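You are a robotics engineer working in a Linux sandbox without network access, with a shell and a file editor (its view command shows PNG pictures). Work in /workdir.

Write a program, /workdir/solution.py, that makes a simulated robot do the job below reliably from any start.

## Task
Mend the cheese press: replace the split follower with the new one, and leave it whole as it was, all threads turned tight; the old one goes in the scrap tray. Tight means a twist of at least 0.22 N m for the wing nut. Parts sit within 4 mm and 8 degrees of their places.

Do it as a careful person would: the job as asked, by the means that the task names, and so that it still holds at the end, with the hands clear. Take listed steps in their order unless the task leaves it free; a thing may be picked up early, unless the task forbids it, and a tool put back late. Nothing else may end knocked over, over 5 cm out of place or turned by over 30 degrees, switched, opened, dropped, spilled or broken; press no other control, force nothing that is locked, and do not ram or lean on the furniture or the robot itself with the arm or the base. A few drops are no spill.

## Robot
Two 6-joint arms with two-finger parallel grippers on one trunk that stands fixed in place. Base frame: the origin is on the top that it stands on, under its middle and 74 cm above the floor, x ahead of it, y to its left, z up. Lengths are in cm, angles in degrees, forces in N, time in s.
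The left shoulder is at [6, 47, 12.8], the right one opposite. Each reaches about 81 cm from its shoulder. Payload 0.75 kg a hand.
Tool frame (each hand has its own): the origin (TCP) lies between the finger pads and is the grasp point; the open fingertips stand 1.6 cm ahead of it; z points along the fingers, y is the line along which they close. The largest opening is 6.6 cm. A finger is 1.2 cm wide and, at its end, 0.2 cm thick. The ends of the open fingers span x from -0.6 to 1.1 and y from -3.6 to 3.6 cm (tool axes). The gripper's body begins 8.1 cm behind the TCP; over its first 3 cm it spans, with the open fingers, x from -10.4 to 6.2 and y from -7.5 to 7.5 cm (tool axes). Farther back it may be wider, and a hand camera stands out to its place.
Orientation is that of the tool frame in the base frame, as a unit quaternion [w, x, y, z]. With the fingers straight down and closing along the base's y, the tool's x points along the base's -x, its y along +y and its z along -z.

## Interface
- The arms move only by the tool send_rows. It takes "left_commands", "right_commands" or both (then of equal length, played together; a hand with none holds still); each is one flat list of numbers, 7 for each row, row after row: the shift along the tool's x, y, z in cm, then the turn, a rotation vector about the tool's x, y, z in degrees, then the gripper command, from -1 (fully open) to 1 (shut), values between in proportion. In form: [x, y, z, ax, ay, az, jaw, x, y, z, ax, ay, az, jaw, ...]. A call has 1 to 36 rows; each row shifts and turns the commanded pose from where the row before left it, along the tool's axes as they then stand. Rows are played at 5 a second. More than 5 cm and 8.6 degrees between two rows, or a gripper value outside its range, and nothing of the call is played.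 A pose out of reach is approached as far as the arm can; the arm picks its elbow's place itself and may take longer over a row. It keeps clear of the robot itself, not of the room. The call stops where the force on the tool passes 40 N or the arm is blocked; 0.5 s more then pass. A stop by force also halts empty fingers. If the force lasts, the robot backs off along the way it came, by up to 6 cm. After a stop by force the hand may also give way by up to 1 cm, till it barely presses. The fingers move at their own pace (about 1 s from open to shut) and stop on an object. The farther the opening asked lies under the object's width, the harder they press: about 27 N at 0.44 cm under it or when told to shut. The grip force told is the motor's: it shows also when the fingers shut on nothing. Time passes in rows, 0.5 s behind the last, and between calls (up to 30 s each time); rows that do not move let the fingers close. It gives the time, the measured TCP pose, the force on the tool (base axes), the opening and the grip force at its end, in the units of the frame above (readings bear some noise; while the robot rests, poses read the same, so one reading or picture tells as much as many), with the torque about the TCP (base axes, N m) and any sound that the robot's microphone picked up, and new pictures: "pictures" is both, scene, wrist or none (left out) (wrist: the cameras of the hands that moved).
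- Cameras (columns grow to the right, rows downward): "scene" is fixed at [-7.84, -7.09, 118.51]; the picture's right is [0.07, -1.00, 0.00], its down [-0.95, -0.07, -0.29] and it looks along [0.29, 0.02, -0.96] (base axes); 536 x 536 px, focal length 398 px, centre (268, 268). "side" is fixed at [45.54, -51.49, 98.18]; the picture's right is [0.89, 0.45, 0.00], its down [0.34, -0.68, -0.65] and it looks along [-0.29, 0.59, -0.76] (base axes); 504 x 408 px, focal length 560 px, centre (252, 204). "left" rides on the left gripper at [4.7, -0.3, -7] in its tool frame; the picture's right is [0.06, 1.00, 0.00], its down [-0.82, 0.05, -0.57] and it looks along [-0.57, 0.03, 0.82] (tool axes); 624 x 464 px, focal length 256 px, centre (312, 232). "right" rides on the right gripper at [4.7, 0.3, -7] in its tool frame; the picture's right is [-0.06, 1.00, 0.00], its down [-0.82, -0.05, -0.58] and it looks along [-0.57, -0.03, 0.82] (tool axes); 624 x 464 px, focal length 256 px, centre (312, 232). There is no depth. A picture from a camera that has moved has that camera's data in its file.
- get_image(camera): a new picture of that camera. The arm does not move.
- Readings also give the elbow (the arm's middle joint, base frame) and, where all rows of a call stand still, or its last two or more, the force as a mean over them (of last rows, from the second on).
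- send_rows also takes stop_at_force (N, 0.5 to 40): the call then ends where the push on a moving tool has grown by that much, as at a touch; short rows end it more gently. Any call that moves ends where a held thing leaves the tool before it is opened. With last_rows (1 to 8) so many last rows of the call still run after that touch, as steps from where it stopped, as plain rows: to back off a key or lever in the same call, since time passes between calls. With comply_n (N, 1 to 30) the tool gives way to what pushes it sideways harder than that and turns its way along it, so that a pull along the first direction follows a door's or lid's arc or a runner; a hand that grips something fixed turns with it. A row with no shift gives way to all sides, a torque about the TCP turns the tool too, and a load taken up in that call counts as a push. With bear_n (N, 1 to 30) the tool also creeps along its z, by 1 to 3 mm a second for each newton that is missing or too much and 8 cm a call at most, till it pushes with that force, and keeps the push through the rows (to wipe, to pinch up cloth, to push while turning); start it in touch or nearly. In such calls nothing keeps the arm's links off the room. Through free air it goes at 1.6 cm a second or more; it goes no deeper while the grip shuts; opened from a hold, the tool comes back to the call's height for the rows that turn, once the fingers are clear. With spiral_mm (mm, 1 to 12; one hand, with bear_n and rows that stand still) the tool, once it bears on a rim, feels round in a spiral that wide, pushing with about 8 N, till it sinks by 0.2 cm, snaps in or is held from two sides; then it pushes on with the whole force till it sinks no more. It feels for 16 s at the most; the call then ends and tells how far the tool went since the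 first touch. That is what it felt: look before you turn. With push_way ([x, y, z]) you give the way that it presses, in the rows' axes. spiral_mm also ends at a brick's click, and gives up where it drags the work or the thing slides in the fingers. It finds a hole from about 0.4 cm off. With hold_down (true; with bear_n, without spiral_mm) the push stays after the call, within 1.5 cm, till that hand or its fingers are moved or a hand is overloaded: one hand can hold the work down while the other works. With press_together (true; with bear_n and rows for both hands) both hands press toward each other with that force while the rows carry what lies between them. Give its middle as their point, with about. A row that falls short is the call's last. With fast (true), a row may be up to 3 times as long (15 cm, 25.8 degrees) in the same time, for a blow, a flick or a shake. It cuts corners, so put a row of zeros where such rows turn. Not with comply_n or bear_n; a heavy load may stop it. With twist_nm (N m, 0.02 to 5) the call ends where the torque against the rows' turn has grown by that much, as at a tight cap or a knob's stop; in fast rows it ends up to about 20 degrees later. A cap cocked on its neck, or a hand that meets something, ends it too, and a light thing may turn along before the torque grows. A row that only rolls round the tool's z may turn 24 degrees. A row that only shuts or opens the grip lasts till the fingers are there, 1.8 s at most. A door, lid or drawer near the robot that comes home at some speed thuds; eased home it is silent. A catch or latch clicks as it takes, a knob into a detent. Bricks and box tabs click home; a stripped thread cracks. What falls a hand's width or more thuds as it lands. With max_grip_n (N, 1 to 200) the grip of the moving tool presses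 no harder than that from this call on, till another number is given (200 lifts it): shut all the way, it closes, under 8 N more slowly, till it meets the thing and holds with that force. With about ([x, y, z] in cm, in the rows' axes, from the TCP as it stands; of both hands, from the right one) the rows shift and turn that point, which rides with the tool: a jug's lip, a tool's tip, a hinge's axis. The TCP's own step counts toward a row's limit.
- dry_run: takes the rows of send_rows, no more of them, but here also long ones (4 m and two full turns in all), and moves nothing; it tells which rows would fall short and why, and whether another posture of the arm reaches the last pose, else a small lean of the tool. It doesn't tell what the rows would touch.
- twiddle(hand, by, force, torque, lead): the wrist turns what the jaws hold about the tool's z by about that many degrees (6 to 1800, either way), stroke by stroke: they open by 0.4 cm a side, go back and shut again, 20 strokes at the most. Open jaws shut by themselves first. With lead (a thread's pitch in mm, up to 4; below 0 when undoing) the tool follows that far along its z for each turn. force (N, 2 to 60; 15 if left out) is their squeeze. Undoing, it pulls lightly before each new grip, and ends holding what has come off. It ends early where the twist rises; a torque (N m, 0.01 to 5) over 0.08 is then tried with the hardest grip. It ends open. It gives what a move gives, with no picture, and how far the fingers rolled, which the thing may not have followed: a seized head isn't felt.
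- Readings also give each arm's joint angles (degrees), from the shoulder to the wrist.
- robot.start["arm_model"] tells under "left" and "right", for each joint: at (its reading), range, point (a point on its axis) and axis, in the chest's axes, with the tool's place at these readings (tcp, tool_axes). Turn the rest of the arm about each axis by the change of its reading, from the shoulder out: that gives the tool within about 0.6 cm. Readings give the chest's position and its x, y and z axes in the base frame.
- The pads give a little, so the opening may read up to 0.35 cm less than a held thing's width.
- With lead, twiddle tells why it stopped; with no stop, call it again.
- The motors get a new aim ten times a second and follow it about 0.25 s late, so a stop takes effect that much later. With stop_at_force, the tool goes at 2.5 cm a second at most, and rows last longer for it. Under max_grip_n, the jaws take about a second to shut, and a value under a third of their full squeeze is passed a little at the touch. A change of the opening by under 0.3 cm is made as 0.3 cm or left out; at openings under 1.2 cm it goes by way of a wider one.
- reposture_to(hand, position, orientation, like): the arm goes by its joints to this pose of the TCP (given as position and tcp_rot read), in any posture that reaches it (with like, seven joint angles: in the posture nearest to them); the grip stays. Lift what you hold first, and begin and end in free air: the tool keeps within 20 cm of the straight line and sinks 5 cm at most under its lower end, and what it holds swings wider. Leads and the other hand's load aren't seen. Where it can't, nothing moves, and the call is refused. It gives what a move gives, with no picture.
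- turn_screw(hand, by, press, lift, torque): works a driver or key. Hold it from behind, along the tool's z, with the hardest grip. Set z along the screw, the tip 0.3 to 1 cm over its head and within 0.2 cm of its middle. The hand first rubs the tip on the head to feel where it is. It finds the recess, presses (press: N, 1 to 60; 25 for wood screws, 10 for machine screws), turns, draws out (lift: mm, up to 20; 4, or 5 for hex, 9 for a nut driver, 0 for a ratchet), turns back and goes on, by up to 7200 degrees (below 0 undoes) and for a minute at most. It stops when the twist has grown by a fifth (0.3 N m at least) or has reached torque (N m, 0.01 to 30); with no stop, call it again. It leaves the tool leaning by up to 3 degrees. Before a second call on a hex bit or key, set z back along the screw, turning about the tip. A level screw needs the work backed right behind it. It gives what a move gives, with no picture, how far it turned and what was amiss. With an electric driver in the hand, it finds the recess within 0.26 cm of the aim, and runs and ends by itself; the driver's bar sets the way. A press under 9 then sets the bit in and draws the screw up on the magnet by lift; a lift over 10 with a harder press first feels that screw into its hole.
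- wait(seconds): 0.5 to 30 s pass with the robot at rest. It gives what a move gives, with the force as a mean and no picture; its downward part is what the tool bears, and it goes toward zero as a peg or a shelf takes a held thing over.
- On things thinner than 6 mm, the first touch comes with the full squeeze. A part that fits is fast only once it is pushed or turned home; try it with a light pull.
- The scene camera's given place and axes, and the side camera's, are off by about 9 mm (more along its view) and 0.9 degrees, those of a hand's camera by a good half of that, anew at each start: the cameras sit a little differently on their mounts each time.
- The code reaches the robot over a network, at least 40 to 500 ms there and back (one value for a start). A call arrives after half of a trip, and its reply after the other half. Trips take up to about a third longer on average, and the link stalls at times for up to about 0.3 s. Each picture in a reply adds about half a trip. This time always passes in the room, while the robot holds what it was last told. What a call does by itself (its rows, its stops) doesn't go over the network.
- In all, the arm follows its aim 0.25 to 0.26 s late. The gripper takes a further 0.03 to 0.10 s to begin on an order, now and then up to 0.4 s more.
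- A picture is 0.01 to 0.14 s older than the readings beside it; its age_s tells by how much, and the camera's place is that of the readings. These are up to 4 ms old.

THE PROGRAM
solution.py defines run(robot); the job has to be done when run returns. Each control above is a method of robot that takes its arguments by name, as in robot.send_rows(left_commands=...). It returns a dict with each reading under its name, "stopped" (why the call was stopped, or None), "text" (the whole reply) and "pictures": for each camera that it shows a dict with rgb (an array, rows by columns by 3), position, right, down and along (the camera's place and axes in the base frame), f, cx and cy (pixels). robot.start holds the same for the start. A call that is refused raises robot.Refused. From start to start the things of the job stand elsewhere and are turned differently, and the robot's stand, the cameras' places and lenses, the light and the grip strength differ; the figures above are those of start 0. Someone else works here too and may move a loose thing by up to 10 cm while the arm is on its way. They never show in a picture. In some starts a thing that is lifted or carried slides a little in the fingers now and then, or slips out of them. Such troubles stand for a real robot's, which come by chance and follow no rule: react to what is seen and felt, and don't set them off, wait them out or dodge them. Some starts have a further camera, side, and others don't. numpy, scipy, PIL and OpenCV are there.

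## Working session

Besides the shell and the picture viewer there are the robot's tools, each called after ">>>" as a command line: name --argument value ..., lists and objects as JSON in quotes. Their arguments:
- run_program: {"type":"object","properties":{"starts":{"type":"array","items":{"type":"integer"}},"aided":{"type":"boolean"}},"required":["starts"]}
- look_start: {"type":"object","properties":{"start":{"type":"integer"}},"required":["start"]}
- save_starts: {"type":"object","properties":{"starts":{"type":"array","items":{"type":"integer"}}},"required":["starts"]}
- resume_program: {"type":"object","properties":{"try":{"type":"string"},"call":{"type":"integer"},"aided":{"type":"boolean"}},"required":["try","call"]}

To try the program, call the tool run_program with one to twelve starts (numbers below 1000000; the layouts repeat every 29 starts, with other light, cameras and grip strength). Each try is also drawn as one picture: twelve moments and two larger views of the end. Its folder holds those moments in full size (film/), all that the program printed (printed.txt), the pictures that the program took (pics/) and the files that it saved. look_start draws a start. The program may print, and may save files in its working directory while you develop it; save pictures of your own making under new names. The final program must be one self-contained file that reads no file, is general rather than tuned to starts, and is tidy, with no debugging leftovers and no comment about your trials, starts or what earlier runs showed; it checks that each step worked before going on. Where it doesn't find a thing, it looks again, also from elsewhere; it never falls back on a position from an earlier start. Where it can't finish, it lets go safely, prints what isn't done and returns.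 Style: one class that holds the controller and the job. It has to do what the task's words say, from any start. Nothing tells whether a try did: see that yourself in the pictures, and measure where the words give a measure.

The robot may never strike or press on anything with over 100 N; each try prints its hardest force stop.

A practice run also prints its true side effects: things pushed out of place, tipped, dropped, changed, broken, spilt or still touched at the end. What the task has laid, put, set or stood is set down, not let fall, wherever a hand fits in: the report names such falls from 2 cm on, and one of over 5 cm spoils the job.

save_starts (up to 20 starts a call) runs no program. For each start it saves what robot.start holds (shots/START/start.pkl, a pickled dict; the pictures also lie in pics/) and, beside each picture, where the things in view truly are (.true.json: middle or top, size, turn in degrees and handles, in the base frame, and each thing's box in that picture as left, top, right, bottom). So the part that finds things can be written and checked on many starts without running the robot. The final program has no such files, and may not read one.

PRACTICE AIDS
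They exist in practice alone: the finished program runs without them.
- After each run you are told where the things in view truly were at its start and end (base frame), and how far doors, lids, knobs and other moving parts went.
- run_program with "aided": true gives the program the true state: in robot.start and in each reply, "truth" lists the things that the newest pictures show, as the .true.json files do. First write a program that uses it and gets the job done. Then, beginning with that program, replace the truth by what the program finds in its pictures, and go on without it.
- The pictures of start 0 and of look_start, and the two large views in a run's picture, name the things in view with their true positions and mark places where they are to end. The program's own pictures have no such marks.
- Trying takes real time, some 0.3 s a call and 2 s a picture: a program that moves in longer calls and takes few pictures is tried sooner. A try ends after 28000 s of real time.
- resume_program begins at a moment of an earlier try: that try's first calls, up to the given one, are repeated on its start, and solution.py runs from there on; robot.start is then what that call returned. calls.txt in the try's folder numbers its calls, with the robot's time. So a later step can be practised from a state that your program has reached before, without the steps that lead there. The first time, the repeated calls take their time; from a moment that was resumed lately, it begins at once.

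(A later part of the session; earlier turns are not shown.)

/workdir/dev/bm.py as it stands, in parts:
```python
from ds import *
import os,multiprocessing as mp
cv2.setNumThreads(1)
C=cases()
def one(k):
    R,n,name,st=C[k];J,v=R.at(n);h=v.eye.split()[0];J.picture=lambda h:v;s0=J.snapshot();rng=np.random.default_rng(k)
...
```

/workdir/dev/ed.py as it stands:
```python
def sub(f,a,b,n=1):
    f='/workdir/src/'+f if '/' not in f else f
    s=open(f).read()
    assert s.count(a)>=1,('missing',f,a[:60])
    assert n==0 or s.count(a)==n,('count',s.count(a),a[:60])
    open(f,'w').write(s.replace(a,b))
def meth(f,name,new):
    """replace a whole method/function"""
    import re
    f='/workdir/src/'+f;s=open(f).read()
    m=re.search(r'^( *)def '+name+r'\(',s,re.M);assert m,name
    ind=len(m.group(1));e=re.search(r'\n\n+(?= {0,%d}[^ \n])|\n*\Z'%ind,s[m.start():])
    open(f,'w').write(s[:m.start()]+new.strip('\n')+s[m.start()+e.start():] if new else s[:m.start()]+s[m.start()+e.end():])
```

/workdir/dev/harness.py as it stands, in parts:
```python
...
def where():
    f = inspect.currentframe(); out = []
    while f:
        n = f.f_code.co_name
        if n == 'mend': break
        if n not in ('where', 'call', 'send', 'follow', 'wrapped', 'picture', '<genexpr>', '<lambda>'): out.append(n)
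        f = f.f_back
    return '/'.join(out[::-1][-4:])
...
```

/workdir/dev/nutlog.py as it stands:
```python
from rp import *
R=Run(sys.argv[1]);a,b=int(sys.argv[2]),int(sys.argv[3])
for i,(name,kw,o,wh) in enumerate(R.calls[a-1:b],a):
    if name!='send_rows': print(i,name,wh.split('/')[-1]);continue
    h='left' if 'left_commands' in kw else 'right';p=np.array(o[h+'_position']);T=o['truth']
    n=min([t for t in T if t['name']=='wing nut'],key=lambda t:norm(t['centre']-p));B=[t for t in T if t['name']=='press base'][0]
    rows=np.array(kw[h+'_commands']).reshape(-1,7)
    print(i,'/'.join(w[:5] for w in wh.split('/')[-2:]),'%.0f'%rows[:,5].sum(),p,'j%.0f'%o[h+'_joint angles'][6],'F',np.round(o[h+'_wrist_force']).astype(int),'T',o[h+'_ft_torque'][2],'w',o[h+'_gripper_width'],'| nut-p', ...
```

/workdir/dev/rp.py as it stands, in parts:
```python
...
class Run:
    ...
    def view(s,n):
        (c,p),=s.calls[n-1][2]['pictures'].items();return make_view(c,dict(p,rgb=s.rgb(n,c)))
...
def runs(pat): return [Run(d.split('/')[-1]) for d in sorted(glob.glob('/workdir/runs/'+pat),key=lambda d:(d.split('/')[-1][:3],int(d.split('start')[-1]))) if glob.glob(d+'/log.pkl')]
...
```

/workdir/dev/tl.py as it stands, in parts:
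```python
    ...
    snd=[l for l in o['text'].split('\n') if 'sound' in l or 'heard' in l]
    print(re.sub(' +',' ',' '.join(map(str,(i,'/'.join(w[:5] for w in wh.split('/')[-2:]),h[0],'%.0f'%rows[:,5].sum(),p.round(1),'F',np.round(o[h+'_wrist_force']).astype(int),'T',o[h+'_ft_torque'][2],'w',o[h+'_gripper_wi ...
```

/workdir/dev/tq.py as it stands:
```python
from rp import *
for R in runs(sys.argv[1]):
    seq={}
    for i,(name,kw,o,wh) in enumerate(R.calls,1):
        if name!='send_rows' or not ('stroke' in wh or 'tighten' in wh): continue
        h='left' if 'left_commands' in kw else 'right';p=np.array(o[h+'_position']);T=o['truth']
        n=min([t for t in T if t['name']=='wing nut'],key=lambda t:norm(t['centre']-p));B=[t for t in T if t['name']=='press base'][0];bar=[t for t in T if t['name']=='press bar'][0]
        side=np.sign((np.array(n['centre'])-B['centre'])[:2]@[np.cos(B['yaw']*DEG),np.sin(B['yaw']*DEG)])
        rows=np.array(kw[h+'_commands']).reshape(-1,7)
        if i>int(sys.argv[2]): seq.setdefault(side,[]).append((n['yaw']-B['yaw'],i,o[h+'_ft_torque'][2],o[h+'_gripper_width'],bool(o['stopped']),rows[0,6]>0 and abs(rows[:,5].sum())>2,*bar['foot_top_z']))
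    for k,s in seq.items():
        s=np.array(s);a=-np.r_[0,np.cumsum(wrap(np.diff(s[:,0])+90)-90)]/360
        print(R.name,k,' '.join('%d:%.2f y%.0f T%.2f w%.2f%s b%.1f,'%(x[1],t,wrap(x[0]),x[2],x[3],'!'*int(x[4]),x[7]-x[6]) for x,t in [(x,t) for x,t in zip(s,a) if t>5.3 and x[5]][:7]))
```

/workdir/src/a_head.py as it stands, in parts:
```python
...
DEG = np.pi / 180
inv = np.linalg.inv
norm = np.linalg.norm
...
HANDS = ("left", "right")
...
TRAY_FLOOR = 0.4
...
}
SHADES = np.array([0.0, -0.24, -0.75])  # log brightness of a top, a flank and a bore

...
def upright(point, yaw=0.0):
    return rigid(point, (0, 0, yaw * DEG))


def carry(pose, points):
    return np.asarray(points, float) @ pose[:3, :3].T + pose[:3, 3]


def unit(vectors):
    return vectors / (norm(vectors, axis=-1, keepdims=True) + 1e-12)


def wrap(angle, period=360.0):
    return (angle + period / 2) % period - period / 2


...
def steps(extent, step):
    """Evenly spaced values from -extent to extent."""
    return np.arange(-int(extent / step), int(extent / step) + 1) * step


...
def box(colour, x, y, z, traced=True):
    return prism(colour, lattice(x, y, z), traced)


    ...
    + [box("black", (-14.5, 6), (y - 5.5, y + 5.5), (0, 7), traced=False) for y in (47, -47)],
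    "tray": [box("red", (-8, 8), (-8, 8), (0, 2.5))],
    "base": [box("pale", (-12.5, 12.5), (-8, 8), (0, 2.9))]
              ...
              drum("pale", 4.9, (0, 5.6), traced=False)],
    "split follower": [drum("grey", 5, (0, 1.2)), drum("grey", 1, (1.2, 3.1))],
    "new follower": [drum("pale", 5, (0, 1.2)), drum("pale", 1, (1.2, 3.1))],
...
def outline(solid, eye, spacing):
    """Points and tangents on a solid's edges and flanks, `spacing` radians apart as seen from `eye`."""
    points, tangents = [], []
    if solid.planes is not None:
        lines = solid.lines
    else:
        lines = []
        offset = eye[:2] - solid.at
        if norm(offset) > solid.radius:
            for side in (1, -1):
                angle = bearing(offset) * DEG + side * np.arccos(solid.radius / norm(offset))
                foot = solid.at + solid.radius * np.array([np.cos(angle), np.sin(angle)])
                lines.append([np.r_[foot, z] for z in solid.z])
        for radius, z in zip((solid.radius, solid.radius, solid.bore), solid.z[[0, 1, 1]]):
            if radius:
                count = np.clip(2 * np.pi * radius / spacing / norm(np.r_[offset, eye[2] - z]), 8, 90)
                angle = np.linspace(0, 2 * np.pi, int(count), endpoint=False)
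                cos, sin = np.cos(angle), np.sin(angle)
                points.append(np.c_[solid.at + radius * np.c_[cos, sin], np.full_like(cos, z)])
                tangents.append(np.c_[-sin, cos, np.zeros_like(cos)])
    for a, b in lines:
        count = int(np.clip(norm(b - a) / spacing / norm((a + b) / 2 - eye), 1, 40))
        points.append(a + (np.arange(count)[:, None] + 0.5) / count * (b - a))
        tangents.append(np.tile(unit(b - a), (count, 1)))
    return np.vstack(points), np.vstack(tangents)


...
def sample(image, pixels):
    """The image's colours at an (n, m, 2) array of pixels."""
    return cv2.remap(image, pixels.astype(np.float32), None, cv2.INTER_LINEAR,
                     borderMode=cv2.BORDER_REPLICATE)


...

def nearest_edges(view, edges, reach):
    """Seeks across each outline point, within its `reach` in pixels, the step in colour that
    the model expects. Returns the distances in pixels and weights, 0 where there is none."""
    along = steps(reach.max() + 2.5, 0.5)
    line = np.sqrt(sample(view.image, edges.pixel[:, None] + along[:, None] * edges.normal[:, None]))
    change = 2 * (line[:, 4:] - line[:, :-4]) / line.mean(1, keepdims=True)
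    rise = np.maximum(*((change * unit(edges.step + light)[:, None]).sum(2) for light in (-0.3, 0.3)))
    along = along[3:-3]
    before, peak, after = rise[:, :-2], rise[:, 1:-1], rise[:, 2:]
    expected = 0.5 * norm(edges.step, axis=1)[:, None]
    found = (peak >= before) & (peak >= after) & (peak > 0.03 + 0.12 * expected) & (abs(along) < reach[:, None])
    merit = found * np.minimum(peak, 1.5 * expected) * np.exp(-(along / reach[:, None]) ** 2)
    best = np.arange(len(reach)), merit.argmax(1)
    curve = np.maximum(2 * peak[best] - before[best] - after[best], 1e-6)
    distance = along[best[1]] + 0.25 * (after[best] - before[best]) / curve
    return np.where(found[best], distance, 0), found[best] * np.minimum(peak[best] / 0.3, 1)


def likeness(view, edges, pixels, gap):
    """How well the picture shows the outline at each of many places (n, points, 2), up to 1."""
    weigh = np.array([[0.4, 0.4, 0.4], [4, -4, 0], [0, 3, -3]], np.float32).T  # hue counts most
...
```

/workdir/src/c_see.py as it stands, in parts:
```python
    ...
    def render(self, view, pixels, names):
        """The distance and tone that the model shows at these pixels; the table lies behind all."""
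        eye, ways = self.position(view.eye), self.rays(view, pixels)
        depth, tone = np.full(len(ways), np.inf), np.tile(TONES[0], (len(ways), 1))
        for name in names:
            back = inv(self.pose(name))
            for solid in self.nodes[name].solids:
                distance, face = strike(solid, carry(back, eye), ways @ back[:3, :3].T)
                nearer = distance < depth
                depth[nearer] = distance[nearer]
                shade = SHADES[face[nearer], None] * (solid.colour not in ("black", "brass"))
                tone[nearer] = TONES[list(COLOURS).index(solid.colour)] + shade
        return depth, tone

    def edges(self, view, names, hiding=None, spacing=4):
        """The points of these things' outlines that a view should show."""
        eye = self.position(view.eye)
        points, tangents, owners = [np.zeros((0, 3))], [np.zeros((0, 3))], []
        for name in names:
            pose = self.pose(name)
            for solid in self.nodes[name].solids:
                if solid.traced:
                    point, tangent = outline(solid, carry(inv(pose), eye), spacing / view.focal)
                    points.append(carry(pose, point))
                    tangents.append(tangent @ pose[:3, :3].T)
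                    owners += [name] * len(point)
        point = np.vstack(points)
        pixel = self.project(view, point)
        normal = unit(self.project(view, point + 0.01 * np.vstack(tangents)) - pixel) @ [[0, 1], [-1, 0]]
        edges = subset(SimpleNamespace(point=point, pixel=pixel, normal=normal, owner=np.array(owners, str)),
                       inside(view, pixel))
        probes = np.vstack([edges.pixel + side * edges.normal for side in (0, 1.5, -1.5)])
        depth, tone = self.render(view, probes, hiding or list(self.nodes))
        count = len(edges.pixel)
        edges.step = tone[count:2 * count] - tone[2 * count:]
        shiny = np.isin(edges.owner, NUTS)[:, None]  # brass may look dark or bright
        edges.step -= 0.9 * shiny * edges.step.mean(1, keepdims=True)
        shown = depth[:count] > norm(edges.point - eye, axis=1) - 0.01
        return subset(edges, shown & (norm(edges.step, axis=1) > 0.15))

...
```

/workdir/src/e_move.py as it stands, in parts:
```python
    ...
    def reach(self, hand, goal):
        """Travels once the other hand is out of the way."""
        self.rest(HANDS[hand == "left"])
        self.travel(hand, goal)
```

View /tmp/a.png

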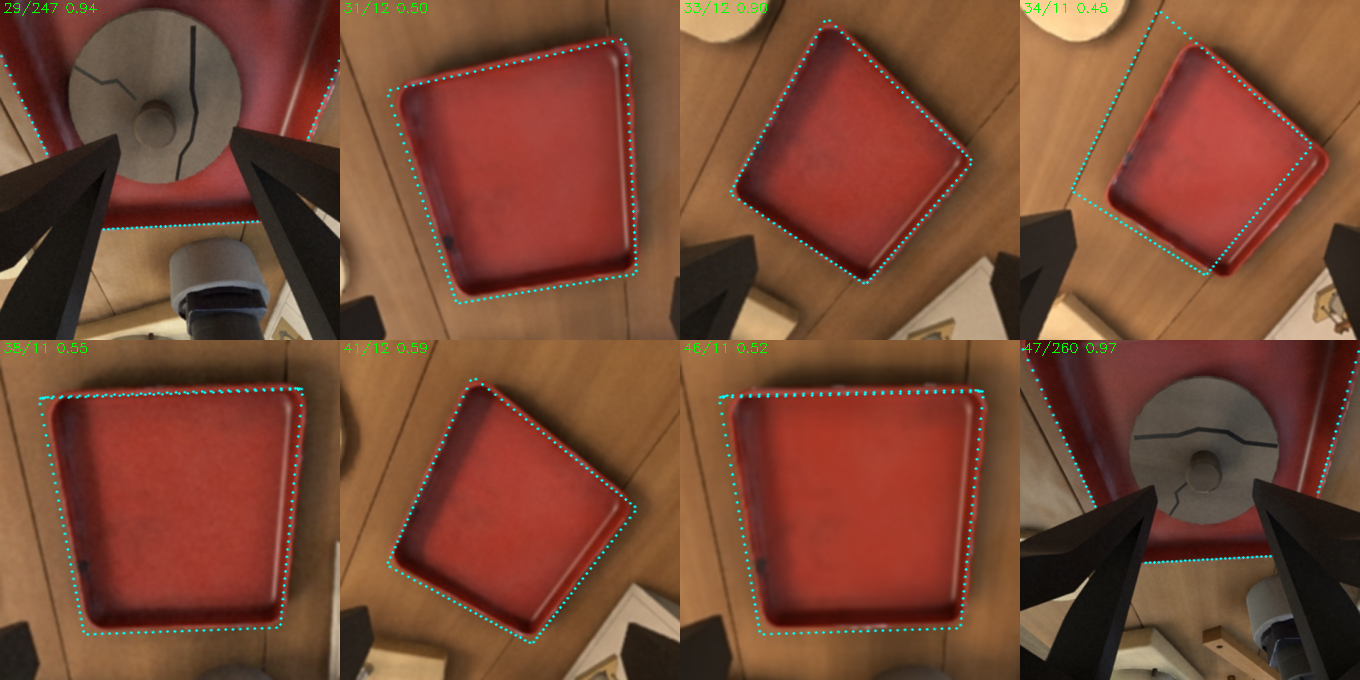

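```bash
cd /workdir/src; PYTHONPATH=../dev python3 - <<'E'
from ed import *
sub('a_head.py','''    "tray": [box("red", (-8, 8), (-8, 8), (0, 2.5))],''','''    "tray": [box("red", (-8, 8), (-8, 8), (0, TRAY_FLOOR), traced=False)]
    + [box("red", *sides, (0, 2.5)) for wall in ((-8, -7.7), (7.7, 8))
       for sides in itertools.permutations((wall, (-7.7, 7.7)))],''')
sub('a_head.py','''        count = int(np.clip(norm(b - a) / spacing / norm((a + b) / 2 - eye), 1, 40))''','''        count = int(np.clip(norm(unit(b - eye) - unit(a - eye)) / spacing, 1, 40))''')
sub('c_see.py','''not in ("black", "brass"))''','''not in ("black", "brass", "red"))''')
meth('a_head.py','nearest_edges','''
def nearest_edges(view, edges, reach):
    """Seeks across each outline point, within its `reach` in pixels, the step in colour that
    the model expects. Returns the distances in pixels and weights, 0 where there is none."""
    along = steps(reach.max() + 2.5, 0.5)
    line = np.sqrt(sample(view.image, edges.pixel[:, None] + along[:, None] * edges.normal[:, None]))
    change = 4 * (line[:, 4:] - line[:, :-4]) / (line[:, 4:] + line[:, :-4]) if LOCAL else 2 * (line[:, 4:] - line[:, :-4]) / line.mean(1, keepdims=True)
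    rise = np.maximum(*((change * unit(edges.step + side * edges.light)[:, None]).sum(2) for side in (1, -1)))
    along = along[3:-3]
    before, peak, after = rise[:, :-2], rise[:, 1:-1], rise[:, 2:]
    expected, hue = 0.5 * norm(edges.step, axis=1)[:, None], 0.6 * (edges.step @ HUE)[:, None]
    seen = 2 * np.log(line[:, 6:] / line[:, :-6]) @ HUE
    misfit = norm(seen - hue, axis=2) / (P0 + P1 * norm(hue, axis=2))
    found = (peak >= before) & (peak >= after) & (peak > 0.03 + 0.12 * expected) & (abs(along) < reach[:, None]) & (misfit < P2)
    merit = found * np.minimum(peak, 1.5 * expected) * np.exp(-(along / reach[:, None]) ** 2 - misfit ** 2)
    best = np.arange(len(reach)), merit.argmax(1)
    curve = np.maximum(2 * peak[best] - before[best] - after[best], 1e-6)
    distance = along[best[1]] + 0.25 * (after[best] - before[best]) / curve
    return np.where(found[best], distance, 0), found[best] * np.minimum(peak[best] / 0.3, 1)
''')
sub('a_head.py','''SHADES = ''','''import os
LOCAL,P0,P1,P2,KNOB=eval(os.environ.get('P','0,0.1,0.6,9,1'))
HUE = np.array([[4, -4, 0], [0, 3, -3]], np.float32).T
SHADES = ''')
sub('a_head.py','1, (1.2, 3.1))','1, (1.2, 3.1), traced=KNOB)',0)
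sub('c_see.py','''        edges.step -= 0.9 * shiny * edges.step.mean(1, keepdims=True)
''','''        edges.step -= 0.9 * shiny * edges.step.mean(1, keepdims=True)
        edges.light = 0.3 * ~shiny  # what light and shade may add to a step
''')
E
cd ../dev; export OMP_NUM_THREADS=1 OPENBLAS_NUM_THREADS=1; python3 bm.py;  P=0,0.1,0.6,2,0 python3 bm.py
```

```text
nut   table  21 present [0.43 0.48 0.67] absent [0.   0.13 0.87]
nut   base   23 present [0.59 0.71 0.78] err    [0.08 0.14 0.18] base [0.8  0.82 0.92]
nut   held   45 present [0.64 0.71 0.85] err    [0.12 0.17 0.22] base [0.59 0.77 0.88]
bar   table  16 present [0.71 0.72 0.75] absent [0.09 0.31 0.54]
bar   base   18 present [0.63 0.68 0.78] err    [0.07 0.19 0.23] base [0.77 0.79 0.92]
bar   held   41 present [0.56 0.63 0.69] err    [0.1  0.16 0.19] base [0.68 0.8  0.94]
block table  16 present [0.54 0.55 0.75] absent [0.07 0.18 0.21]
block base   19 present [0.5  0.64 0.86] err    [0.02 0.08 0.11] base [0.71 0.73 0.8 ]
block held   43 present [0.41 0.61 0.71] err    [0.07 0.12 0.15] base [0.61 0.72 0.87]
split table  16 present [0.31 0.44 0.54] absent [0.13 0.21 0.22]
split base   12 present [0.43 0.47 0.63] err    [0.06 0.11 0.11] base [0.62 0.8  0.83]
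split held   33 present [0.44 0.51 0.59] err    [0.07 0.12 0.14] base [0.69 0.74 0.91]
new   table  10 present [0.73 0.81 0.83] absent [0.03 0.08 0.09]
new   base    5 present [0.76 0.78 0.82] err    [0.09 0.12 0.13] base [0.7  0.77 0.94]
new   held   25 present [0.52 0.54 0.68] err    [0.11 0.17 0.27] base [0.46 0.69 0.87]
52.92470383644104
nut   table  21 present [0.33 0.38 0.59] absent [0.   0.13 0.71]
nut   base   23 present [0.57 0.64 0.78] err    [0.08 0.13 0.17] base [0.79 0.81 0.9 ]
nut   held   45 present [0.38 0.69 0.82] err    [0.12 0.17 0.2 ] base [0.6  0.67 0.84]
bar   table  16 present [0.5  0.61 0.7 ] absent [0.05 0.25 0.38]
bar   base   18 present [0.35 0.43 0.52] err    [0.11 0.18 0.23] base [0.69 0.77 0.89]
bar   held   41 present [0.25 0.3  0.5 ] err    [0.11 0.18 0.22] base [0.56 0.74 0.89]
block table  16 present [0.51 0.52 0.63] absent [0.09 0.17 0.21]
block base   19 present [0.54 0.66 0.82] err    [0.03 0.09 0.1 ] base [0.67 0.71 0.78]
block held   43 present [0.36 0.54 0.66] err    [0.04 0.11 0.17] base [0.61 0.67 0.85]
split table  16 present [0.61 0.7  0.81] absent [0.15 0.23 0.28]
split base   12 present [0.54 0.55 0.65] err    [0.06 0.11 0.11] base [0.63 0.69 0.79]
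split held   33 present [0.69 0.76 0.87] err    [0.03 0.07 0.07] base [0.69 0.77 0.91]
new   table  10 present [0.85 0.92 0.99] absent [0.03 0.05 0.06]
new   base    5 present [0.6  0.71 0.95] err    [0.11 0.13 0.15] base [0.71 0.76 0.87]
new   held   25 present [0.5  0.65 0.84] err    [0.09 0.13 0.15] base [0.46 0.59 0.84]
50.097273111343384
```

```bash
cd /workdir/dev; export OMP_NUM_THREADS=1 OPENBLAS_NUM_THREADS=1; cat > t14.py <<'E'
from rp import *
F={}
for R in runs('012*')+runs('008*')+runs('007*'):
    last={}
    for i,(name,kw,o,wh) in enumerate(R.calls,1):
        T=o.get('truth') or []
        cur={}
        for t in T:
            if 'centre' in t: cur.setdefault(t['name'],[]).append(np.array(t['centre']))
        for k,cs in cur.items():
            for c in cs:
                if k in last and len(last[k])==len(cs):
                    d=min(norm(c-x) for x in last[k]);dh=min(norm(c-o[h+'_position']) for h in HANDS)
                    if d>1 and dh>4: print(R.name,i,wh,k,c,'moved %.1f, hand %.1f'%(d,dh))
            last[k]=cs
        if name=='send_rows' and R.name[:3]=='012' and R.name[9:] not in('50','39','29'):
            h='left' if 'left_commands' in kw else 'right';F.setdefault('/'.join(wh.split('/')[-3:]).replace('bring/',''),[]).append((*o[h+'_wrist_force'],bool(o['stopped'])))
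for k,f in F.items():
    f=np.array(f)
    if len(f)>20: print('%-26s'%k,len(f),'Fz',np.percentile(f[:,2],[0,1,50,99,100]),'Fxy',np.percentile(norm(f[:,:2],axis=1),[50,99,100]),'stops',f[:,3].sum())
E
python3 t14.py; python3 tq.py '012_start4[78]' 300; python3 tq.py '012_start29' 300
```

```text
012_start47 1.0 417:5.70 y-40 T0.03 w1.57 b1.8, 421:6.20 y140 T0.04 w1.57 b1.9, 425:6.31 y99 T0.05 w1.57 b2.0, 538:6.31 y99 T0.05 w1.62! b1.8, 539:6.31 y99 T0.10 w1.62! b1.8,
012_start47 -1.0 516:5.73 y-52 T0.24 w1.57 b1.9, 520:5.89 y-111 T-0.05 w1.59! b1.8, 521:5.89 y-112 T0.10 w1.61! b1.8,
012_start48 1.0 403:5.66 y-108 T0.04 w1.56 b1.8, 408:6.16 y72 T0.05 w1.56 b1.9, 412:6.31 y18 T0.09 w1.56 b2.0, 517:6.31 y18 T0.12 w1.60! b1.9, 518:6.31 y18 T0.08 w1.61! b1.9,
012_start48 -1.0 499:5.65 y-83 T0.30 w1.57 b1.9, 503:5.77 y-126 T-0.05 w1.58! b1.9, 504:5.78 y-129 T-0.01 w1.58! b1.9,
012_start29 1.0 398:5.67 y-152 T0.03 w1.56 b1.8, 402:6.01 y88 T0.14 w1.62! b1.8, 403:6.01 y88 T0.20 w1.63! b1.8, 515:6.01 y89 T0.12 w1.63! b1.8, 516:6.01 y89 T0.15 w1.63! b1.8,
012_start29 -1.0 490:5.62 y-161 T0.00 w1.56 b1.8, 494:6.11 y21 T0.17 w1.56 b1.8, 500:6.17 y0 T0.08 w1.62! b1.8, 501:6.17 y0 T0.09 w1.63! b1.8,Traceback (most recent call last):
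  File "/workdir/dev/t14.py", line 13, in <module>
    d=min(norm(c-x) for x in last[k]);dh=min(norm(c-o[h+'_position']) for h in HANDS)
                                         ~~~^^^^^^^^^^^^^^^^^^^^^^^^^^^^^^^^^^^^^^^^^
  File "/workdir/dev/t14.py", line 13, in <genexpr>
    d=min(norm(c-x) for x in last[k]);dh=min(norm(c-o[h+'_position']) for h in HANDS)
                                                    ~^^^^^^^^^^^^^^^
KeyError: 'left_position'
```

```bash
cd /workdir/dev; export OMP_NUM_THREADS=1 OPENBLAS_NUM_THREADS=1; sed -i "s/        T=o.get('truth') or \[\]/        if name!='send_rows': continue\n        T=o.get('truth') or []/" t14.py; python3 t14.py
```

```text
012_start29 297 bring/take/move press bar [22.5 49.4  0.9] moved 8.8, hand 9.9
012_start29 302 bring/take/rise/move press bar [22.2 49.5  2.7] moved 1.8, hand 9.3
012_start29 304 bring/put/reach/travel press bar [17.9 25.1 20.8] moved 30.7, hand 9.3
012_start29 306 bring/put/settle/move press bar [18.5 25.3 19.8] moved 1.2, hand 9.4
012_start29 317 bring/put/grip press bar [40.6 23.6 -8.7] moved 35.8, hand 40.2
012_start29 318 bring/put/rise/move press bar [110.1  20.6 -73.1] moved 94.8, hand 137.0
008_start0 147 unscrew/wind_back/roll press base [12.1 18.7 10.8] moved 3.5, hand 12.0
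008_start0 147 unscrew/wind_back/roll whey pan [11.3 19.9  5.6] moved 2.6, hand 15.7
008_start0 147 unscrew/wind_back/roll cheese mould [11.8 19.1  9. ] moved 3.2, hand 13.1
008_start0 147 unscrew/wind_back/roll pusher block [12.6 17.8 14.1] moved 4.4, hand 10.4
008_start0 147 unscrew/wind_back/roll press bar [13.1 16.9 17.5] moved 5.3, hand 9.8
008_start0 147 unscrew/wind_back/roll wing nut [ 4.9 11.2 19.5] moved 6.2, hand 6.2
008_start0 147 unscrew/wind_back/roll split follower [12.3 18.3 12. ] moved 3.9, hand 11.3
008_start0 154 unscrew/stroke/grip press base [10.5 20.2  9.3] moved 2.4, hand 12.3
008_start0 154 unscrew/stroke/grip whey pan [10.6 20.1  3.8] moved 1.8, hand 16.9
008_start0 154 unscrew/stroke/grip cheese mould [10.6 20.   7.4] moved 2.1, hand 13.8
008_start0 154 unscrew/stroke/grip pusher block [10.6 19.9 12.7] moved 3.0, hand 10.0
008_start0 154 unscrew/stroke/grip press bar [10.5 20.2 16.1] moved 4.0, hand 8.4
008_start0 154 unscrew/stroke/grip split follower [10.6 19.9 10.5] moved 2.6, hand 11.4
008_start0 165 unscrew/wind_back/roll press base [ 8.  22.8  9.3] moved 3.4, hand 13.2
008_start0 165 unscrew/wind_back/roll whey pan [ 7.9 22.7  3.8] moved 3.5, hand 17.6
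008_start0 165 unscrew/wind_back/roll cheese mould [ 7.5 22.5  7.4] moved 4.0, hand 14.3
008_start0 165 unscrew/wind_back/roll pusher block [ 7.7 22.5 12.7] moved 3.8, hand 10.6
008_start0 165 unscrew/wind_back/roll press bar [ 7.9 22.9 16.1] moved 3.4, hand 9.4
008_start0 165 unscrew/wind_back/roll wing nut [-1.6 19.8 18.2] moved 6.5, hand 4.5
008_start0 165 unscrew/wind_back/roll split follower [ 7.6 22.4 10.5] moved 3.9, hand 12.0
008_start2 175 unscrew/wind_back/settle/move press base [21.1  6.  10.5] moved 2.4, hand 13.3
008_start2 175 unscrew/wind_back/settle/move whey pan [19.9  5.7  5.2] moved 1.6, hand 17.1
008_start2 175 unscrew/wind_back/settle/move cheese mould [20.7  5.9  8.7] moved 2.0, hand 14.5
008_start2 175 unscrew/wind_back/settle/move pusher block [21.9  6.1 13.9] moved 3.1, hand 11.4
008_start2 175 unscrew/wind_back/settle/move press bar [22.7  6.2 17.2] moved 3.6, hand 10.4
008_start2 175 unscrew/wind_back/settle/move wing nut [25.3 -3.3 19.5] moved 4.0, hand 4.0
008_start2 175 unscrew/wind_back/settle/move split follower [21.4  6.  11.8] moved 2.6, hand 12.4
008_start2 180 unscrew/stroke/grip press base [18.   2.5 10. ] moved 4.6, hand 11.2
008_start2 180 unscrew/stroke/grip whey pan [17.4  2.1  4.6] moved 4.4, hand 15.7
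008_start2 180 unscrew/stroke/grip cheese mould [17.8  2.4  8.2] moved 4.6, hand 12.7
008_start2 180 unscrew/stroke/grip pusher block [18.4  2.7 13.4] moved 4.8, hand 8.9
008_start2 180 unscrew/stroke/grip press bar [18.8  2.9 16.8] moved 5.0, hand 7.5
008_start2 180 unscrew/stroke/grip split follower [18.1  2.6 11.3] moved 4.8, hand 10.3
008_start2 181 unscrew/stroke/roll pusher block [19.4  3.4 13.8] moved 1.3, hand 10.4
008_start2 181 unscrew/stroke/roll press bar [20.1  3.8 17.3] moved 1.7, hand 9.5
008_start2 181 unscrew/stroke/roll split follower [19.   3.2 11.8] moved 1.2, hand 11.4
008_start2 182 unscrew/wind_back/grip press base [21.7  3.   9.3] moved 3.2, hand 13.2
008_start2 182 unscrew/wind_back/grip whey pan [21.9  2.9  3.8] moved 4.4, hand 17.1
008_start2 182 unscrew/wind_back/grip cheese mould [22.3  3.   7.4] moved 4.1, hand 14.3
008_start2 182 unscrew/wind_back/grip pusher block [22.5  2.9 12.7] moved 3.3, hand 11.0
008_start2 182 unscrew/wind_back/grip press bar [21.7  3.  16.3] moved 2.0, hand 10.4
008_start2 182 unscrew/wind_back/grip wing nut [29.8 -2.9 18.4] moved 4.5, hand 5.3
008_start2 182 unscrew/wind_back/grip split follower [22.5  3.  10.5] moved 3.7, hand 12.3
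008_start5 273 unscrew/wind_back/settle/move press base [ 19.2 -13.1  10. ] moved 1.1, hand 13.4
008_start5 273 unscrew/wind_back/settle/move cheese mould [ 19.  -13.    8.2] moved 1.1, hand 14.7
008_start5 273 unscrew/wind_back/settle/move pusher block [ 19.6 -13.2  13.4] moved 1.5, hand 11.5
008_start5 273 unscrew/wind_back/settle/move press bar [ 20.1 -13.4  16.8] moved 1.8, hand 10.3
008_start5 273 unscrew/wind_back/settle/move split follower [ 19.3 -13.1  11.3] moved 1.2, hand 12.6
008_start5 277 unscrew/stroke/roll press base [ 20.  -12.5   9.3] moved 1.8, hand 14.4
008_start5 277 unscrew/stroke/roll whey pan [ 20.  -12.7   3.8] moved 2.2, hand 18.3
008_start5 277 unscrew/stroke/roll cheese mould [ 19.9 -12.7   7.4] moved 1.8, hand 15.5
008_start5 277 unscrew/stroke/roll pusher block [ 20.3 -12.6  12.7] moved 1.7, hand 12.6
008_start5 277 unscrew/stroke/roll press bar [ 19.8 -12.6  16.1] moved 1.3, hand 11.3
008_start5 277 unscrew/stroke/roll split follower [ 20.2 -12.6  10.5] moved 1.9, hand 13.7
008_start13 655 tighten wing nut [ 4.8 28.4 18.4] moved 1.4, hand 17.3
survey/rest/travel         31 Fz [-7.6  -7.48 -0.5   6.64  7.6 ] Fxy [2.6  7.36 7.51] stops 0.0
straddle/reach/travel      23 Fz [-5.1  -4.66  3.6   6.99  7.1 ] Fxy [ 5.15 19.11 20.07] stops 0.0
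turn_nut/straddle/roll     23 Fz [-5.5  -5.41  1.2   5.23  5.3 ] Fxy [4.18 9.37 9.54] stops 0.0
straddle/settle/move       87 Fz [-6.6  -6.08  0.2   5.16  5.5 ] Fxy [ 4.06 13.58 16.6 ] stops 0.0
turn_nut/stroke/grip       494 Fz [-4.8  -4.21  0.2   5.11  6.2 ] Fxy [ 2.54  9.94 11.83] stops 3.0
turn_nut/stroke/roll       248 Fz [-2.7  -1.9   0.6   6.91  8.9 ] Fxy [ 2.58 12.66 14.32] stops 8.0
turn_nut/roll              227 Fz [-6.2  -5.1   0.    4.37  4.8 ] Fxy [ 2.64 11.72 12.37] stops 0.0
turn_nut/settle/move       63 Fz [-6.2 -6.2 -1.5  4.3  4.3] Fxy [ 3.31 12.1  13.59] stops 0.0
take/grip                  60 Fz [-6.1  -5.57  0.    3.48  3.6 ] Fxy [ 2.31 14.8  15.97] stops 0.0
take/reach/travel          31 Fz [-6.8  -6.47  0.8   6.67  7.3 ] Fxy [ 3.2  12.8  13.49] stops 0.0
take/move                  31 Fz [-3.4  -2.98  1.    4.87  4.9 ] Fxy [ 2.62 19.71 23.76] stops 0.0
take/settle/move           57 Fz [-4.3  -4.02 -0.6   3.38  3.6 ] Fxy [ 2.98 13.28 16.61] stops 0.0
take/rise/move             31 Fz [-6.3  -6.12 -2.5   1.99  2.2 ] Fxy [ 2.73 10.63 10.74] stops 1.0
put/reach/travel           30 Fz [-3.3  -3.07  0.55  4.8   5.  ] Fxy [ 3.26 11.47 11.85] stops 0.0
put/move                   40 Fz [-2.5  -2.42  0.55  7.83  8.3 ] Fxy [ 3.21 11.56 14.07] stops 14.0
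put/grip                   30 Fz [-2.3  -2.15  0.35  6.92  7.7 ] Fxy [2.57 8.25 8.77] stops 0.0
put/rise/move              30 Fz [-7.   -6.91 -3.35  0.55  1.1 ] Fxy [2.26 7.28 7.45] stops 0.0
put/settle/move            41 Fz [-4.4  -4.12 -0.1   4.    4.2 ] Fxy [ 2.72 10.61 11.45] stops 0.0
```

```bash
cd /workdir/dev; export OMP_NUM_THREADS=1 OPENBLAS_NUM_THREADS=1; ls ../runs/012_start47; cat > t15.py <<'E'
from rp import *
for R in runs(sys.argv[1]):
    for lab,T in (('start',R.start['truth']),('end',[c[2]['truth'] for c in R.calls if c[0]=='send_rows'][-1])):
        B=[t for t in T if t['name']=='press base'][0];P=inv(upright((*B['centre'][:2],0),B['yaw']))
        print(R.name,lab,' | '.join('%s %s y%.0f t%s'%(t['name'].split()[-1][:4],carry(P,t['centre']).round(1),wrap(t['yaw']-B['yaw']),t['tilt']) for t in T if 'centre' in t and norm(carry(P,t['centre'])[:2])<11 and t is not B))
E
python3 t15.py '012_start4[78]';python3 t15.py '012_start29'; python3 nutlog.py 012_start47 366 380; python3 nutlog.py 012_start47 416 427
```

```text
calls.txt
film
film.png
log.pkl
pics
printed.txt
solution.py
012_start47 start pan [0.  0.  3.8] y0 t0 | moul [0.  0.  7.4] y0 t0 | bloc [ 0.   0.  12.7] y0 t0 | bar [ 0.   0.  16.1] y0 t0 | nut [-10.    0.   18.2] y0 t0 | nut [10.  -0.  18.2] y0 t0 | foll [ 0.   0.  10.5] y0 t0
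012_start47 end pan [0.  0.  3.8] y0 t0 | moul [0.  0.  7.4] y0 t0 | foll [-0.1 -0.1 10.5] y13 t0 | bloc [-0.1 -0.1 12.7] y1 t0 | bar [ 0.   0.  16.1] y0 t0 | nut [-10.   -0.1  18.2] y-112 t0 | nut [10.  -0.  18.2] y99 t0
012_start48 start pan [ 0.  -0.   3.8] y0 t0 | moul [ 0.  -0.   7.4] y0 t0 | bloc [ 0.  -0.  12.7] y0 t0 | bar [ 0.  -0.  16.1] y0 t0 | nut [-10.    0.   18.2] y0 t0 | nut [ 9.9 -0.1 18.2] y0 t0 | foll [ 0.  -0.  10.5] y0 t0
012_start48 end pan [-0.  -0.   3.8] y0 t0 | moul [-0.  -0.   7.4] y0 t0 | foll [-0.1 -0.  10.5] y117 t0 | bloc [-0.1  0.1 12.7] y6 t0 | bar [ 0.1  0.1 16.1] y0 t0 | nut [-10.   -0.   18.2] y-130 t0 | nut [10.   0.  18.2] y18 t0
012_start29 start pan [0.  0.  3.8] y0 t0 | moul [0.  0.  7.4] y0 t0 | bloc [ 0.   0.  12.7] y0 t0 | bar [ 0.   0.  16.1] y0 t0 | nut [-10.   -0.1  18.2] y0 t0 | nut [10.   0.  18.2] y0 t0 | foll [ 0.   0.  10.5] y0 t0
012_start29 end pan [0.  0.  3.8] y0 t0 | moul [-0.  -0.1  7.4] y0 t0 | foll [-0.3  0.1 10.5] y-129 t0 | bloc [-0.3  0.1 12.7] y3 t0 | nut [-10.1  -0.1  18.2] y0 t0 | nut [10.   0.  18.2] y89 t0
366 strok/grip 0 [19.8  28.73 19.79] j5 F [1 0 0] T -0.03 w 1.69 | nut-p [ 0.6  0.4 -0.8] -44 base [22.8, 19.4] 104.0  
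367 strok/roll 96 [19.72 28.73 19.75] j-91 F [ 2 -3  1] T 0.08 w 1.69 | nut-p [ 0.7  0.4 -0.9] -141 base [22.8, 19.4] 104.0  
368 strok/grip 0 [19.82 28.82 19.75] j-92 F [ 2 -3  1] T 0.03 w 6.6 | nut-p [ 0.6  0.3 -0.9] -141 base [22.8, 19.4] 104.0  
369 turn_/roll -180 [19.75 28.76 19.76] j88 F [ 2 -1  0] T -0.04 w 6.6 | nut-p [ 0.6  0.3 -0.9] -141 base [22.8, 19.4] 104.0  
370 strok/grip 0 [19.73 28.76 19.77] j88 F [1 0 1] T 0.01 w 1.69 | nut-p [ 0.7  0.3 -0.9] -141 base [22.8, 19.4] 104.0  
371 strok/roll 180 [19.78 28.81 19.71] j-91 F [ 3 -3  0] T 0.02 w 1.69 | nut-p [ 0.6  0.3 -0.8] 41 base [22.8, 19.4] 104.0  
372 strok/grip 0 [19.78 28.8  19.72] j-91 F [ 0  0 -2] T 0.02 w 6.6 | nut-p [ 0.6  0.3 -0.8] 40 base [22.8, 19.4] 104.0  
373 turn_/roll -180 [19.76 28.77 19.75] j88 F [ 4 -4  4] T -0.05 w 6.6 | nut-p [ 0.6  0.3 -0.9] 40 base [22.8, 19.4] 104.0  
374 strok/grip 0 [19.75 28.77 19.74] j88 F [-1  1  1] T -0.01 w 1.69 | nut-p [ 0.6  0.3 -0.8] 40 base [22.8, 19.4] 104.0  
375 strok/roll 180 [19.78 28.79 19.71] j-91 F [ 4 -5  1] T 0.04 w 1.69 | nut-p [ 0.6  0.3 -0.9] -138 base [22.8, 19.4] 104.0  
376 strok/grip 0 [19.77 28.79 19.71] j-91 F [ 3 -4  1] T -0.01 w 6.6 | nut-p [ 0.6  0.3 -0.9] -138 base [22.8, 19.4] 104.0  
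377 turn_/roll -180 [19.8  28.83 19.72] j88 F [ 3 -5  2] T -0.01 w 6.6 | nut-p [ 0.6  0.3 -0.9] -138 base [22.8, 19.4] 104.0  
378 strok/grip 0 [19.81 28.81 19.72] j88 F [ 3 -5  1] T -0.08 w 1.69 | nut-p [ 0.6  0.3 -0.9] -138 base [22.8, 19.4] 104.0  
379 strok/roll 180 [19.73 28.75 19.67] j-90 F [ 0 -3  1] T 0.08 w 1.69 | nut-p [ 0.7  0.4 -1. ] 43 base [22.8, 19.4] 104.0  
380 strok/grip 0 [19.77 28.79 19.67] j-91 F [ 3 -4  2] T -0.03 w 6.6 | nut-p [ 0.6  0.3 -1. ] 43 base [22.8, 19.4] 104.0  
416 strok/grip 0 [19.66 28.79 19.28] j89 F [ 1 -3 -2] T -0.01 w 1.57 | nut-p [ 0.6  0.3 -1. ] -117 base [22.7, 19.4] 104.0  
417 strok/roll 180 [19.7  28.8  19.22] j-90 F [1 0 0] T 0.03 w 1.57 | nut-p [ 0.6  0.3 -0.9] 64 base [22.7, 19.4] 104.0  
418 strok/grip 0 [19.69 28.79 19.23] j-91 F [ 1 -2  0] T -0.04 w 6.59 | nut-p [ 0.6  0.3 -0.9] 64 base [22.7, 19.4] 104.0  
419 turn_/roll -180 [19.61 28.74 19.25] j89 F [ 3 -2  2] T -0.02 w 6.59 | nut-p [ 0.7  0.4 -0.9] 64 base [22.7, 19.4] 104.0  
420 strok/grip 0 [19.64 28.78 19.25] j89 F [ 0 -1  1] T 0.02 w 1.57 | nut-p [ 0.7  0.3 -0.9] 64 base [22.7, 19.4] 104.0  
421 strok/roll 180 [19.71 28.82 19.19] j-90 F [ 1 -2  0] T 0.04 w 1.57 | nut-p [ 0.6  0.3 -1. ] -116 base [22.7, 19.4] 104.0  
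422 strok/grip 0 [19.71 28.81 19.2 ] j-91 F [ 0  0 -3] T 0.02 w 6.6 | nut-p [ 0.6  0.3 -1. ] -116 base [22.7, 19.4] 104.0  
423 turn_/roll -180 [19.67 28.77 19.23] j89 F [ 0 -1 -2] T 0.0 w 6.6 | nut-p [ 0.6  0.3 -1. ] -116 base [22.7, 19.4] 104.0  
424 strok/grip 0 [19.66 28.77 19.23] j89 F [ 0 -1 -1] T 0.01 w 1.57 | nut-p [ 0.6  0.3 -1. ] -116 base [22.7, 19.4] 104.0  
425 strok/roll 41 [19.64 28.77 19.22] j49 F [ 2 -2  1] T 0.05 w 1.57 | nut-p [ 0.7  0.3 -1. ] -157 base [22.7, 19.4] 104.0  
426 strok/grip 0 [19.64 28.76 19.23] j48 F [ 0 -2  1] T 0.01 w 6.6 | nut-p [ 0.7  0.3 -1. ] -157 base [22.7, 19.4] 104.0  
427 rise/move 0 [19.7  28.87 23.24] j48 F [-4  3 -6] T 0.05 w 6.6 | nut-p [ 0.6  0.2 -5. ] -157 base [22.7, 19.4] 104.0  
```

```bash
cd /workdir/dev; export OMP_NUM_THREADS=1 OPENBLAS_NUM_THREADS=1; for d in ../runs/0{08,09,10,11}*; do echo $d $(grep -h '!!!! [SU]\|^END' $d/printed.txt | cut -c1-80); done; python3 tq.py '008_start[12][23]' 330; cat > t16.py <<'E'
from rp import *
# nut height (truth) against turns since it was put on
for R in runs(sys.argv[1]):
    seq={}
    for i,(name,kw,o,wh) in enumerate(R.calls,1):
        if name!='send_rows' or not ('stroke' in wh or 'tighten' in wh): continue
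        h='left' if 'left_commands' in kw else 'right';p=np.array(o[h+'_position']);T=o['truth']
        n=min([t for t in T if t['name']=='wing nut'],key=lambda t:norm(t['centre']-p));B=[t for t in T if t['name']=='press base'][0]
        side=np.sign((np.array(n['centre'])-B['centre'])[:2]@[np.cos(B['yaw']*DEG),np.sin(B['yaw']*DEG)])
        seq.setdefault((i>300,side),[]).append((n['yaw']-B['yaw'],*n['foot_top_z'],n['centre'][2]))
    for k,s in seq.items():
        s=np.array(s);w=1 if k[0] else -1;a=-np.r_[0,np.cumsum(wrap(np.diff(s[:,0])+w*90)-w*90)]/360
        z=s[:,1:]+a[:,None]*.125
        print(R.name,k,'turns %.2f'%a[-1],'start z',' '.join('%.3f..%.3f'%(x.max()-.05,x.min()+.05) for x in z[3:-3].T),' end %.3f'%((z[3:-3,2].max()+z[3:-3,2].min())/2-a[-1]*.125))
E
python3 t16.py '012_start4[78]';python3 t16.py '012_start29';python3 t16.py '008_start[12][23]'
```

```text
../runs/008_start0 !!!! Setback 252 the fingers missed the second nut END clock 359.8 real 399 cpu 20 pictures 35
../runs/008_start10 !!!! Unfinished 17 the first nut is out of reach END clock 34.6 real 40 cpu 11 pictures 11
../runs/008_start13 !!!! Unfinished 692 the second nut did not come tight END clock 964.0 real 1218 cpu 49 pictures 118
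../runs/008_start2 !!!! Setback 323 the fingers missed the second nut END clock 509.5 real 524 cpu 20 pictures 36
../runs/008_start22 !!!! Unfinished 708 the second nut did not come tight END clock 1128.7 real 1389 cpu 48 pictures 118
../runs/008_start5 !!!! Setback 363 the fingers missed the second nut END clock 585.5 real 664 cpu 19 pictures 37
../runs/009_start0 END clock 0 real 34 cpu 1 pictures 1
../runs/009_start13 END clock 0 real 34 cpu 1 pictures 1
../runs/010_start0 END clock 364.5 real 315 cpu 3 pictures 1
../runs/010_start13 END clock 364.0 real 326 cpu 3 pictures 1
../runs/010_start2 END clock 401.3 real 347 cpu 3 pictures 1
../runs/010_start5 END clock 423.7 real 371 cpu 3 pictures 1
../runs/011_start0 END clock 412.3 real 341 cpu 3 pictures 1
../runs/011_start13 END clock 411.9 real 340 cpu 3 pictures 1
../runs/011_start2 END clock 458.4 real 369 cpu 3 pictures 1
008_start13 1.0 
008_start13 -1.0 591:5.71 y78 T0.09 w1.55 b1.8, 597:6.20 y-101 T0.08 w1.55 b2.0, 603:6.70 y80 T0.08 w1.55 b2.1, 612:6.84 y30 T-0.05 w1.57! b2.2, 613:6.84 y29 T0.16 w1.57 b2.2, 614:6.85 y27 T0.22 w1.57 b2.2, 615:6.86 y24 T0.22 w1.57 b2.2,
008_start22 1.0 
008_start22 -1.0 609:5.57 y32 T0.08 w1.56 b1.8, 615:6.07 y-148 T0.11 w1.56 b1.8, 621:6.57 y32 T-0.02 w1.56 b2.1, 628:6.81 y-53 T-0.07 w1.58! b2.1, 629:6.81 y-55 T0.18 w1.58 b2.1, 630:6.81 y-56 T0.22 w1.58 b2.1, 631:6.82 y-59 T0.24 w1.58 b2.1,
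012_start47 (False, np.float64(1.0)) turns -6.35 start z 16.982..16.969 19.432..19.444 18.207..18.219  end 19.007
012_start47 (False, np.float64(-1.0)) turns -6.37 start z 16.973..16.973 19.424..19.436 18.199..18.210  end 19.001
012_start47 (True, np.float64(1.0)) turns 6.31 start z 17.739..17.745 20.194..20.193 18.962..18.970  end 18.177
012_start47 (True, np.float64(-1.0)) turns 5.89 start z 17.735..17.742 20.187..20.197 18.959..18.966  end 18.226
012_start48 (False, np.float64(1.0)) turns -6.36 start z 16.981..16.992 19.430..19.442 18.205..18.217  end 19.006
012_start48 (False, np.float64(-1.0)) turns -6.37 start z 16.972..16.984 19.435..19.434 18.197..18.209  end 19.000
012_start48 (True, np.float64(1.0)) turns 6.31 start z 17.733..17.738 20.188..20.188 18.957..18.964  end 18.173
012_start48 (True, np.float64(-1.0)) turns 5.78 start z 17.732..17.740 20.187..20.187 18.957..18.964  end 18.238
012_start29 (False, np.float64(1.0)) turns -6.37 start z 16.983..16.983 19.433..19.445 18.208..18.220  end 19.010
012_start29 (False, np.float64(-1.0)) turns -6.36 start z 16.974..16.986 19.424..19.435 18.199..18.210  end 19.000
012_start29 (True, np.float64(1.0)) turns 6.01 start z 17.734..17.742 20.185..20.197 18.959..18.966  end 18.212
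012_start29 (True, np.float64(-1.0)) turns 6.17 start z 17.752..17.760 20.198..20.207 18.973..18.984  end 18.207
008_start13 (False, np.float64(1.0)) turns -6.74 start z 16.977..16.989 19.427..19.439 18.202..18.214  end 19.051
008_start13 (False, np.float64(-1.0)) turns -6.84 start z 16.977..16.989 19.427..19.440 18.202..18.214  end 19.063
008_start13 (True, np.float64(1.0)) turns 4.67 start z 17.747..17.765 20.203..20.209 18.965..18.989  end 18.394
008_start13 (True, np.float64(-1.0)) turns 6.96 start z 17.732..17.738 20.175..20.188 18.975..18.963  end 18.099
008_start22 (False, np.float64(1.0)) turns -6.71 start z 16.981..16.981 19.431..19.443 18.207..18.219  end 19.051
008_start22 (False, np.float64(-1.0)) turns -6.71 start z 16.981..16.993 19.431..19.443 18.206..18.218  end 19.051
008_start22 (True, np.float64(1.0)) turns 4.70 start z 17.726..17.743 20.187..20.206 18.950..18.967  end 18.371
008_start22 (True, np.float64(-1.0)) turns 6.76 start z 17.734..17.746 20.210..20.191 19.010..18.971  end 18.146
```

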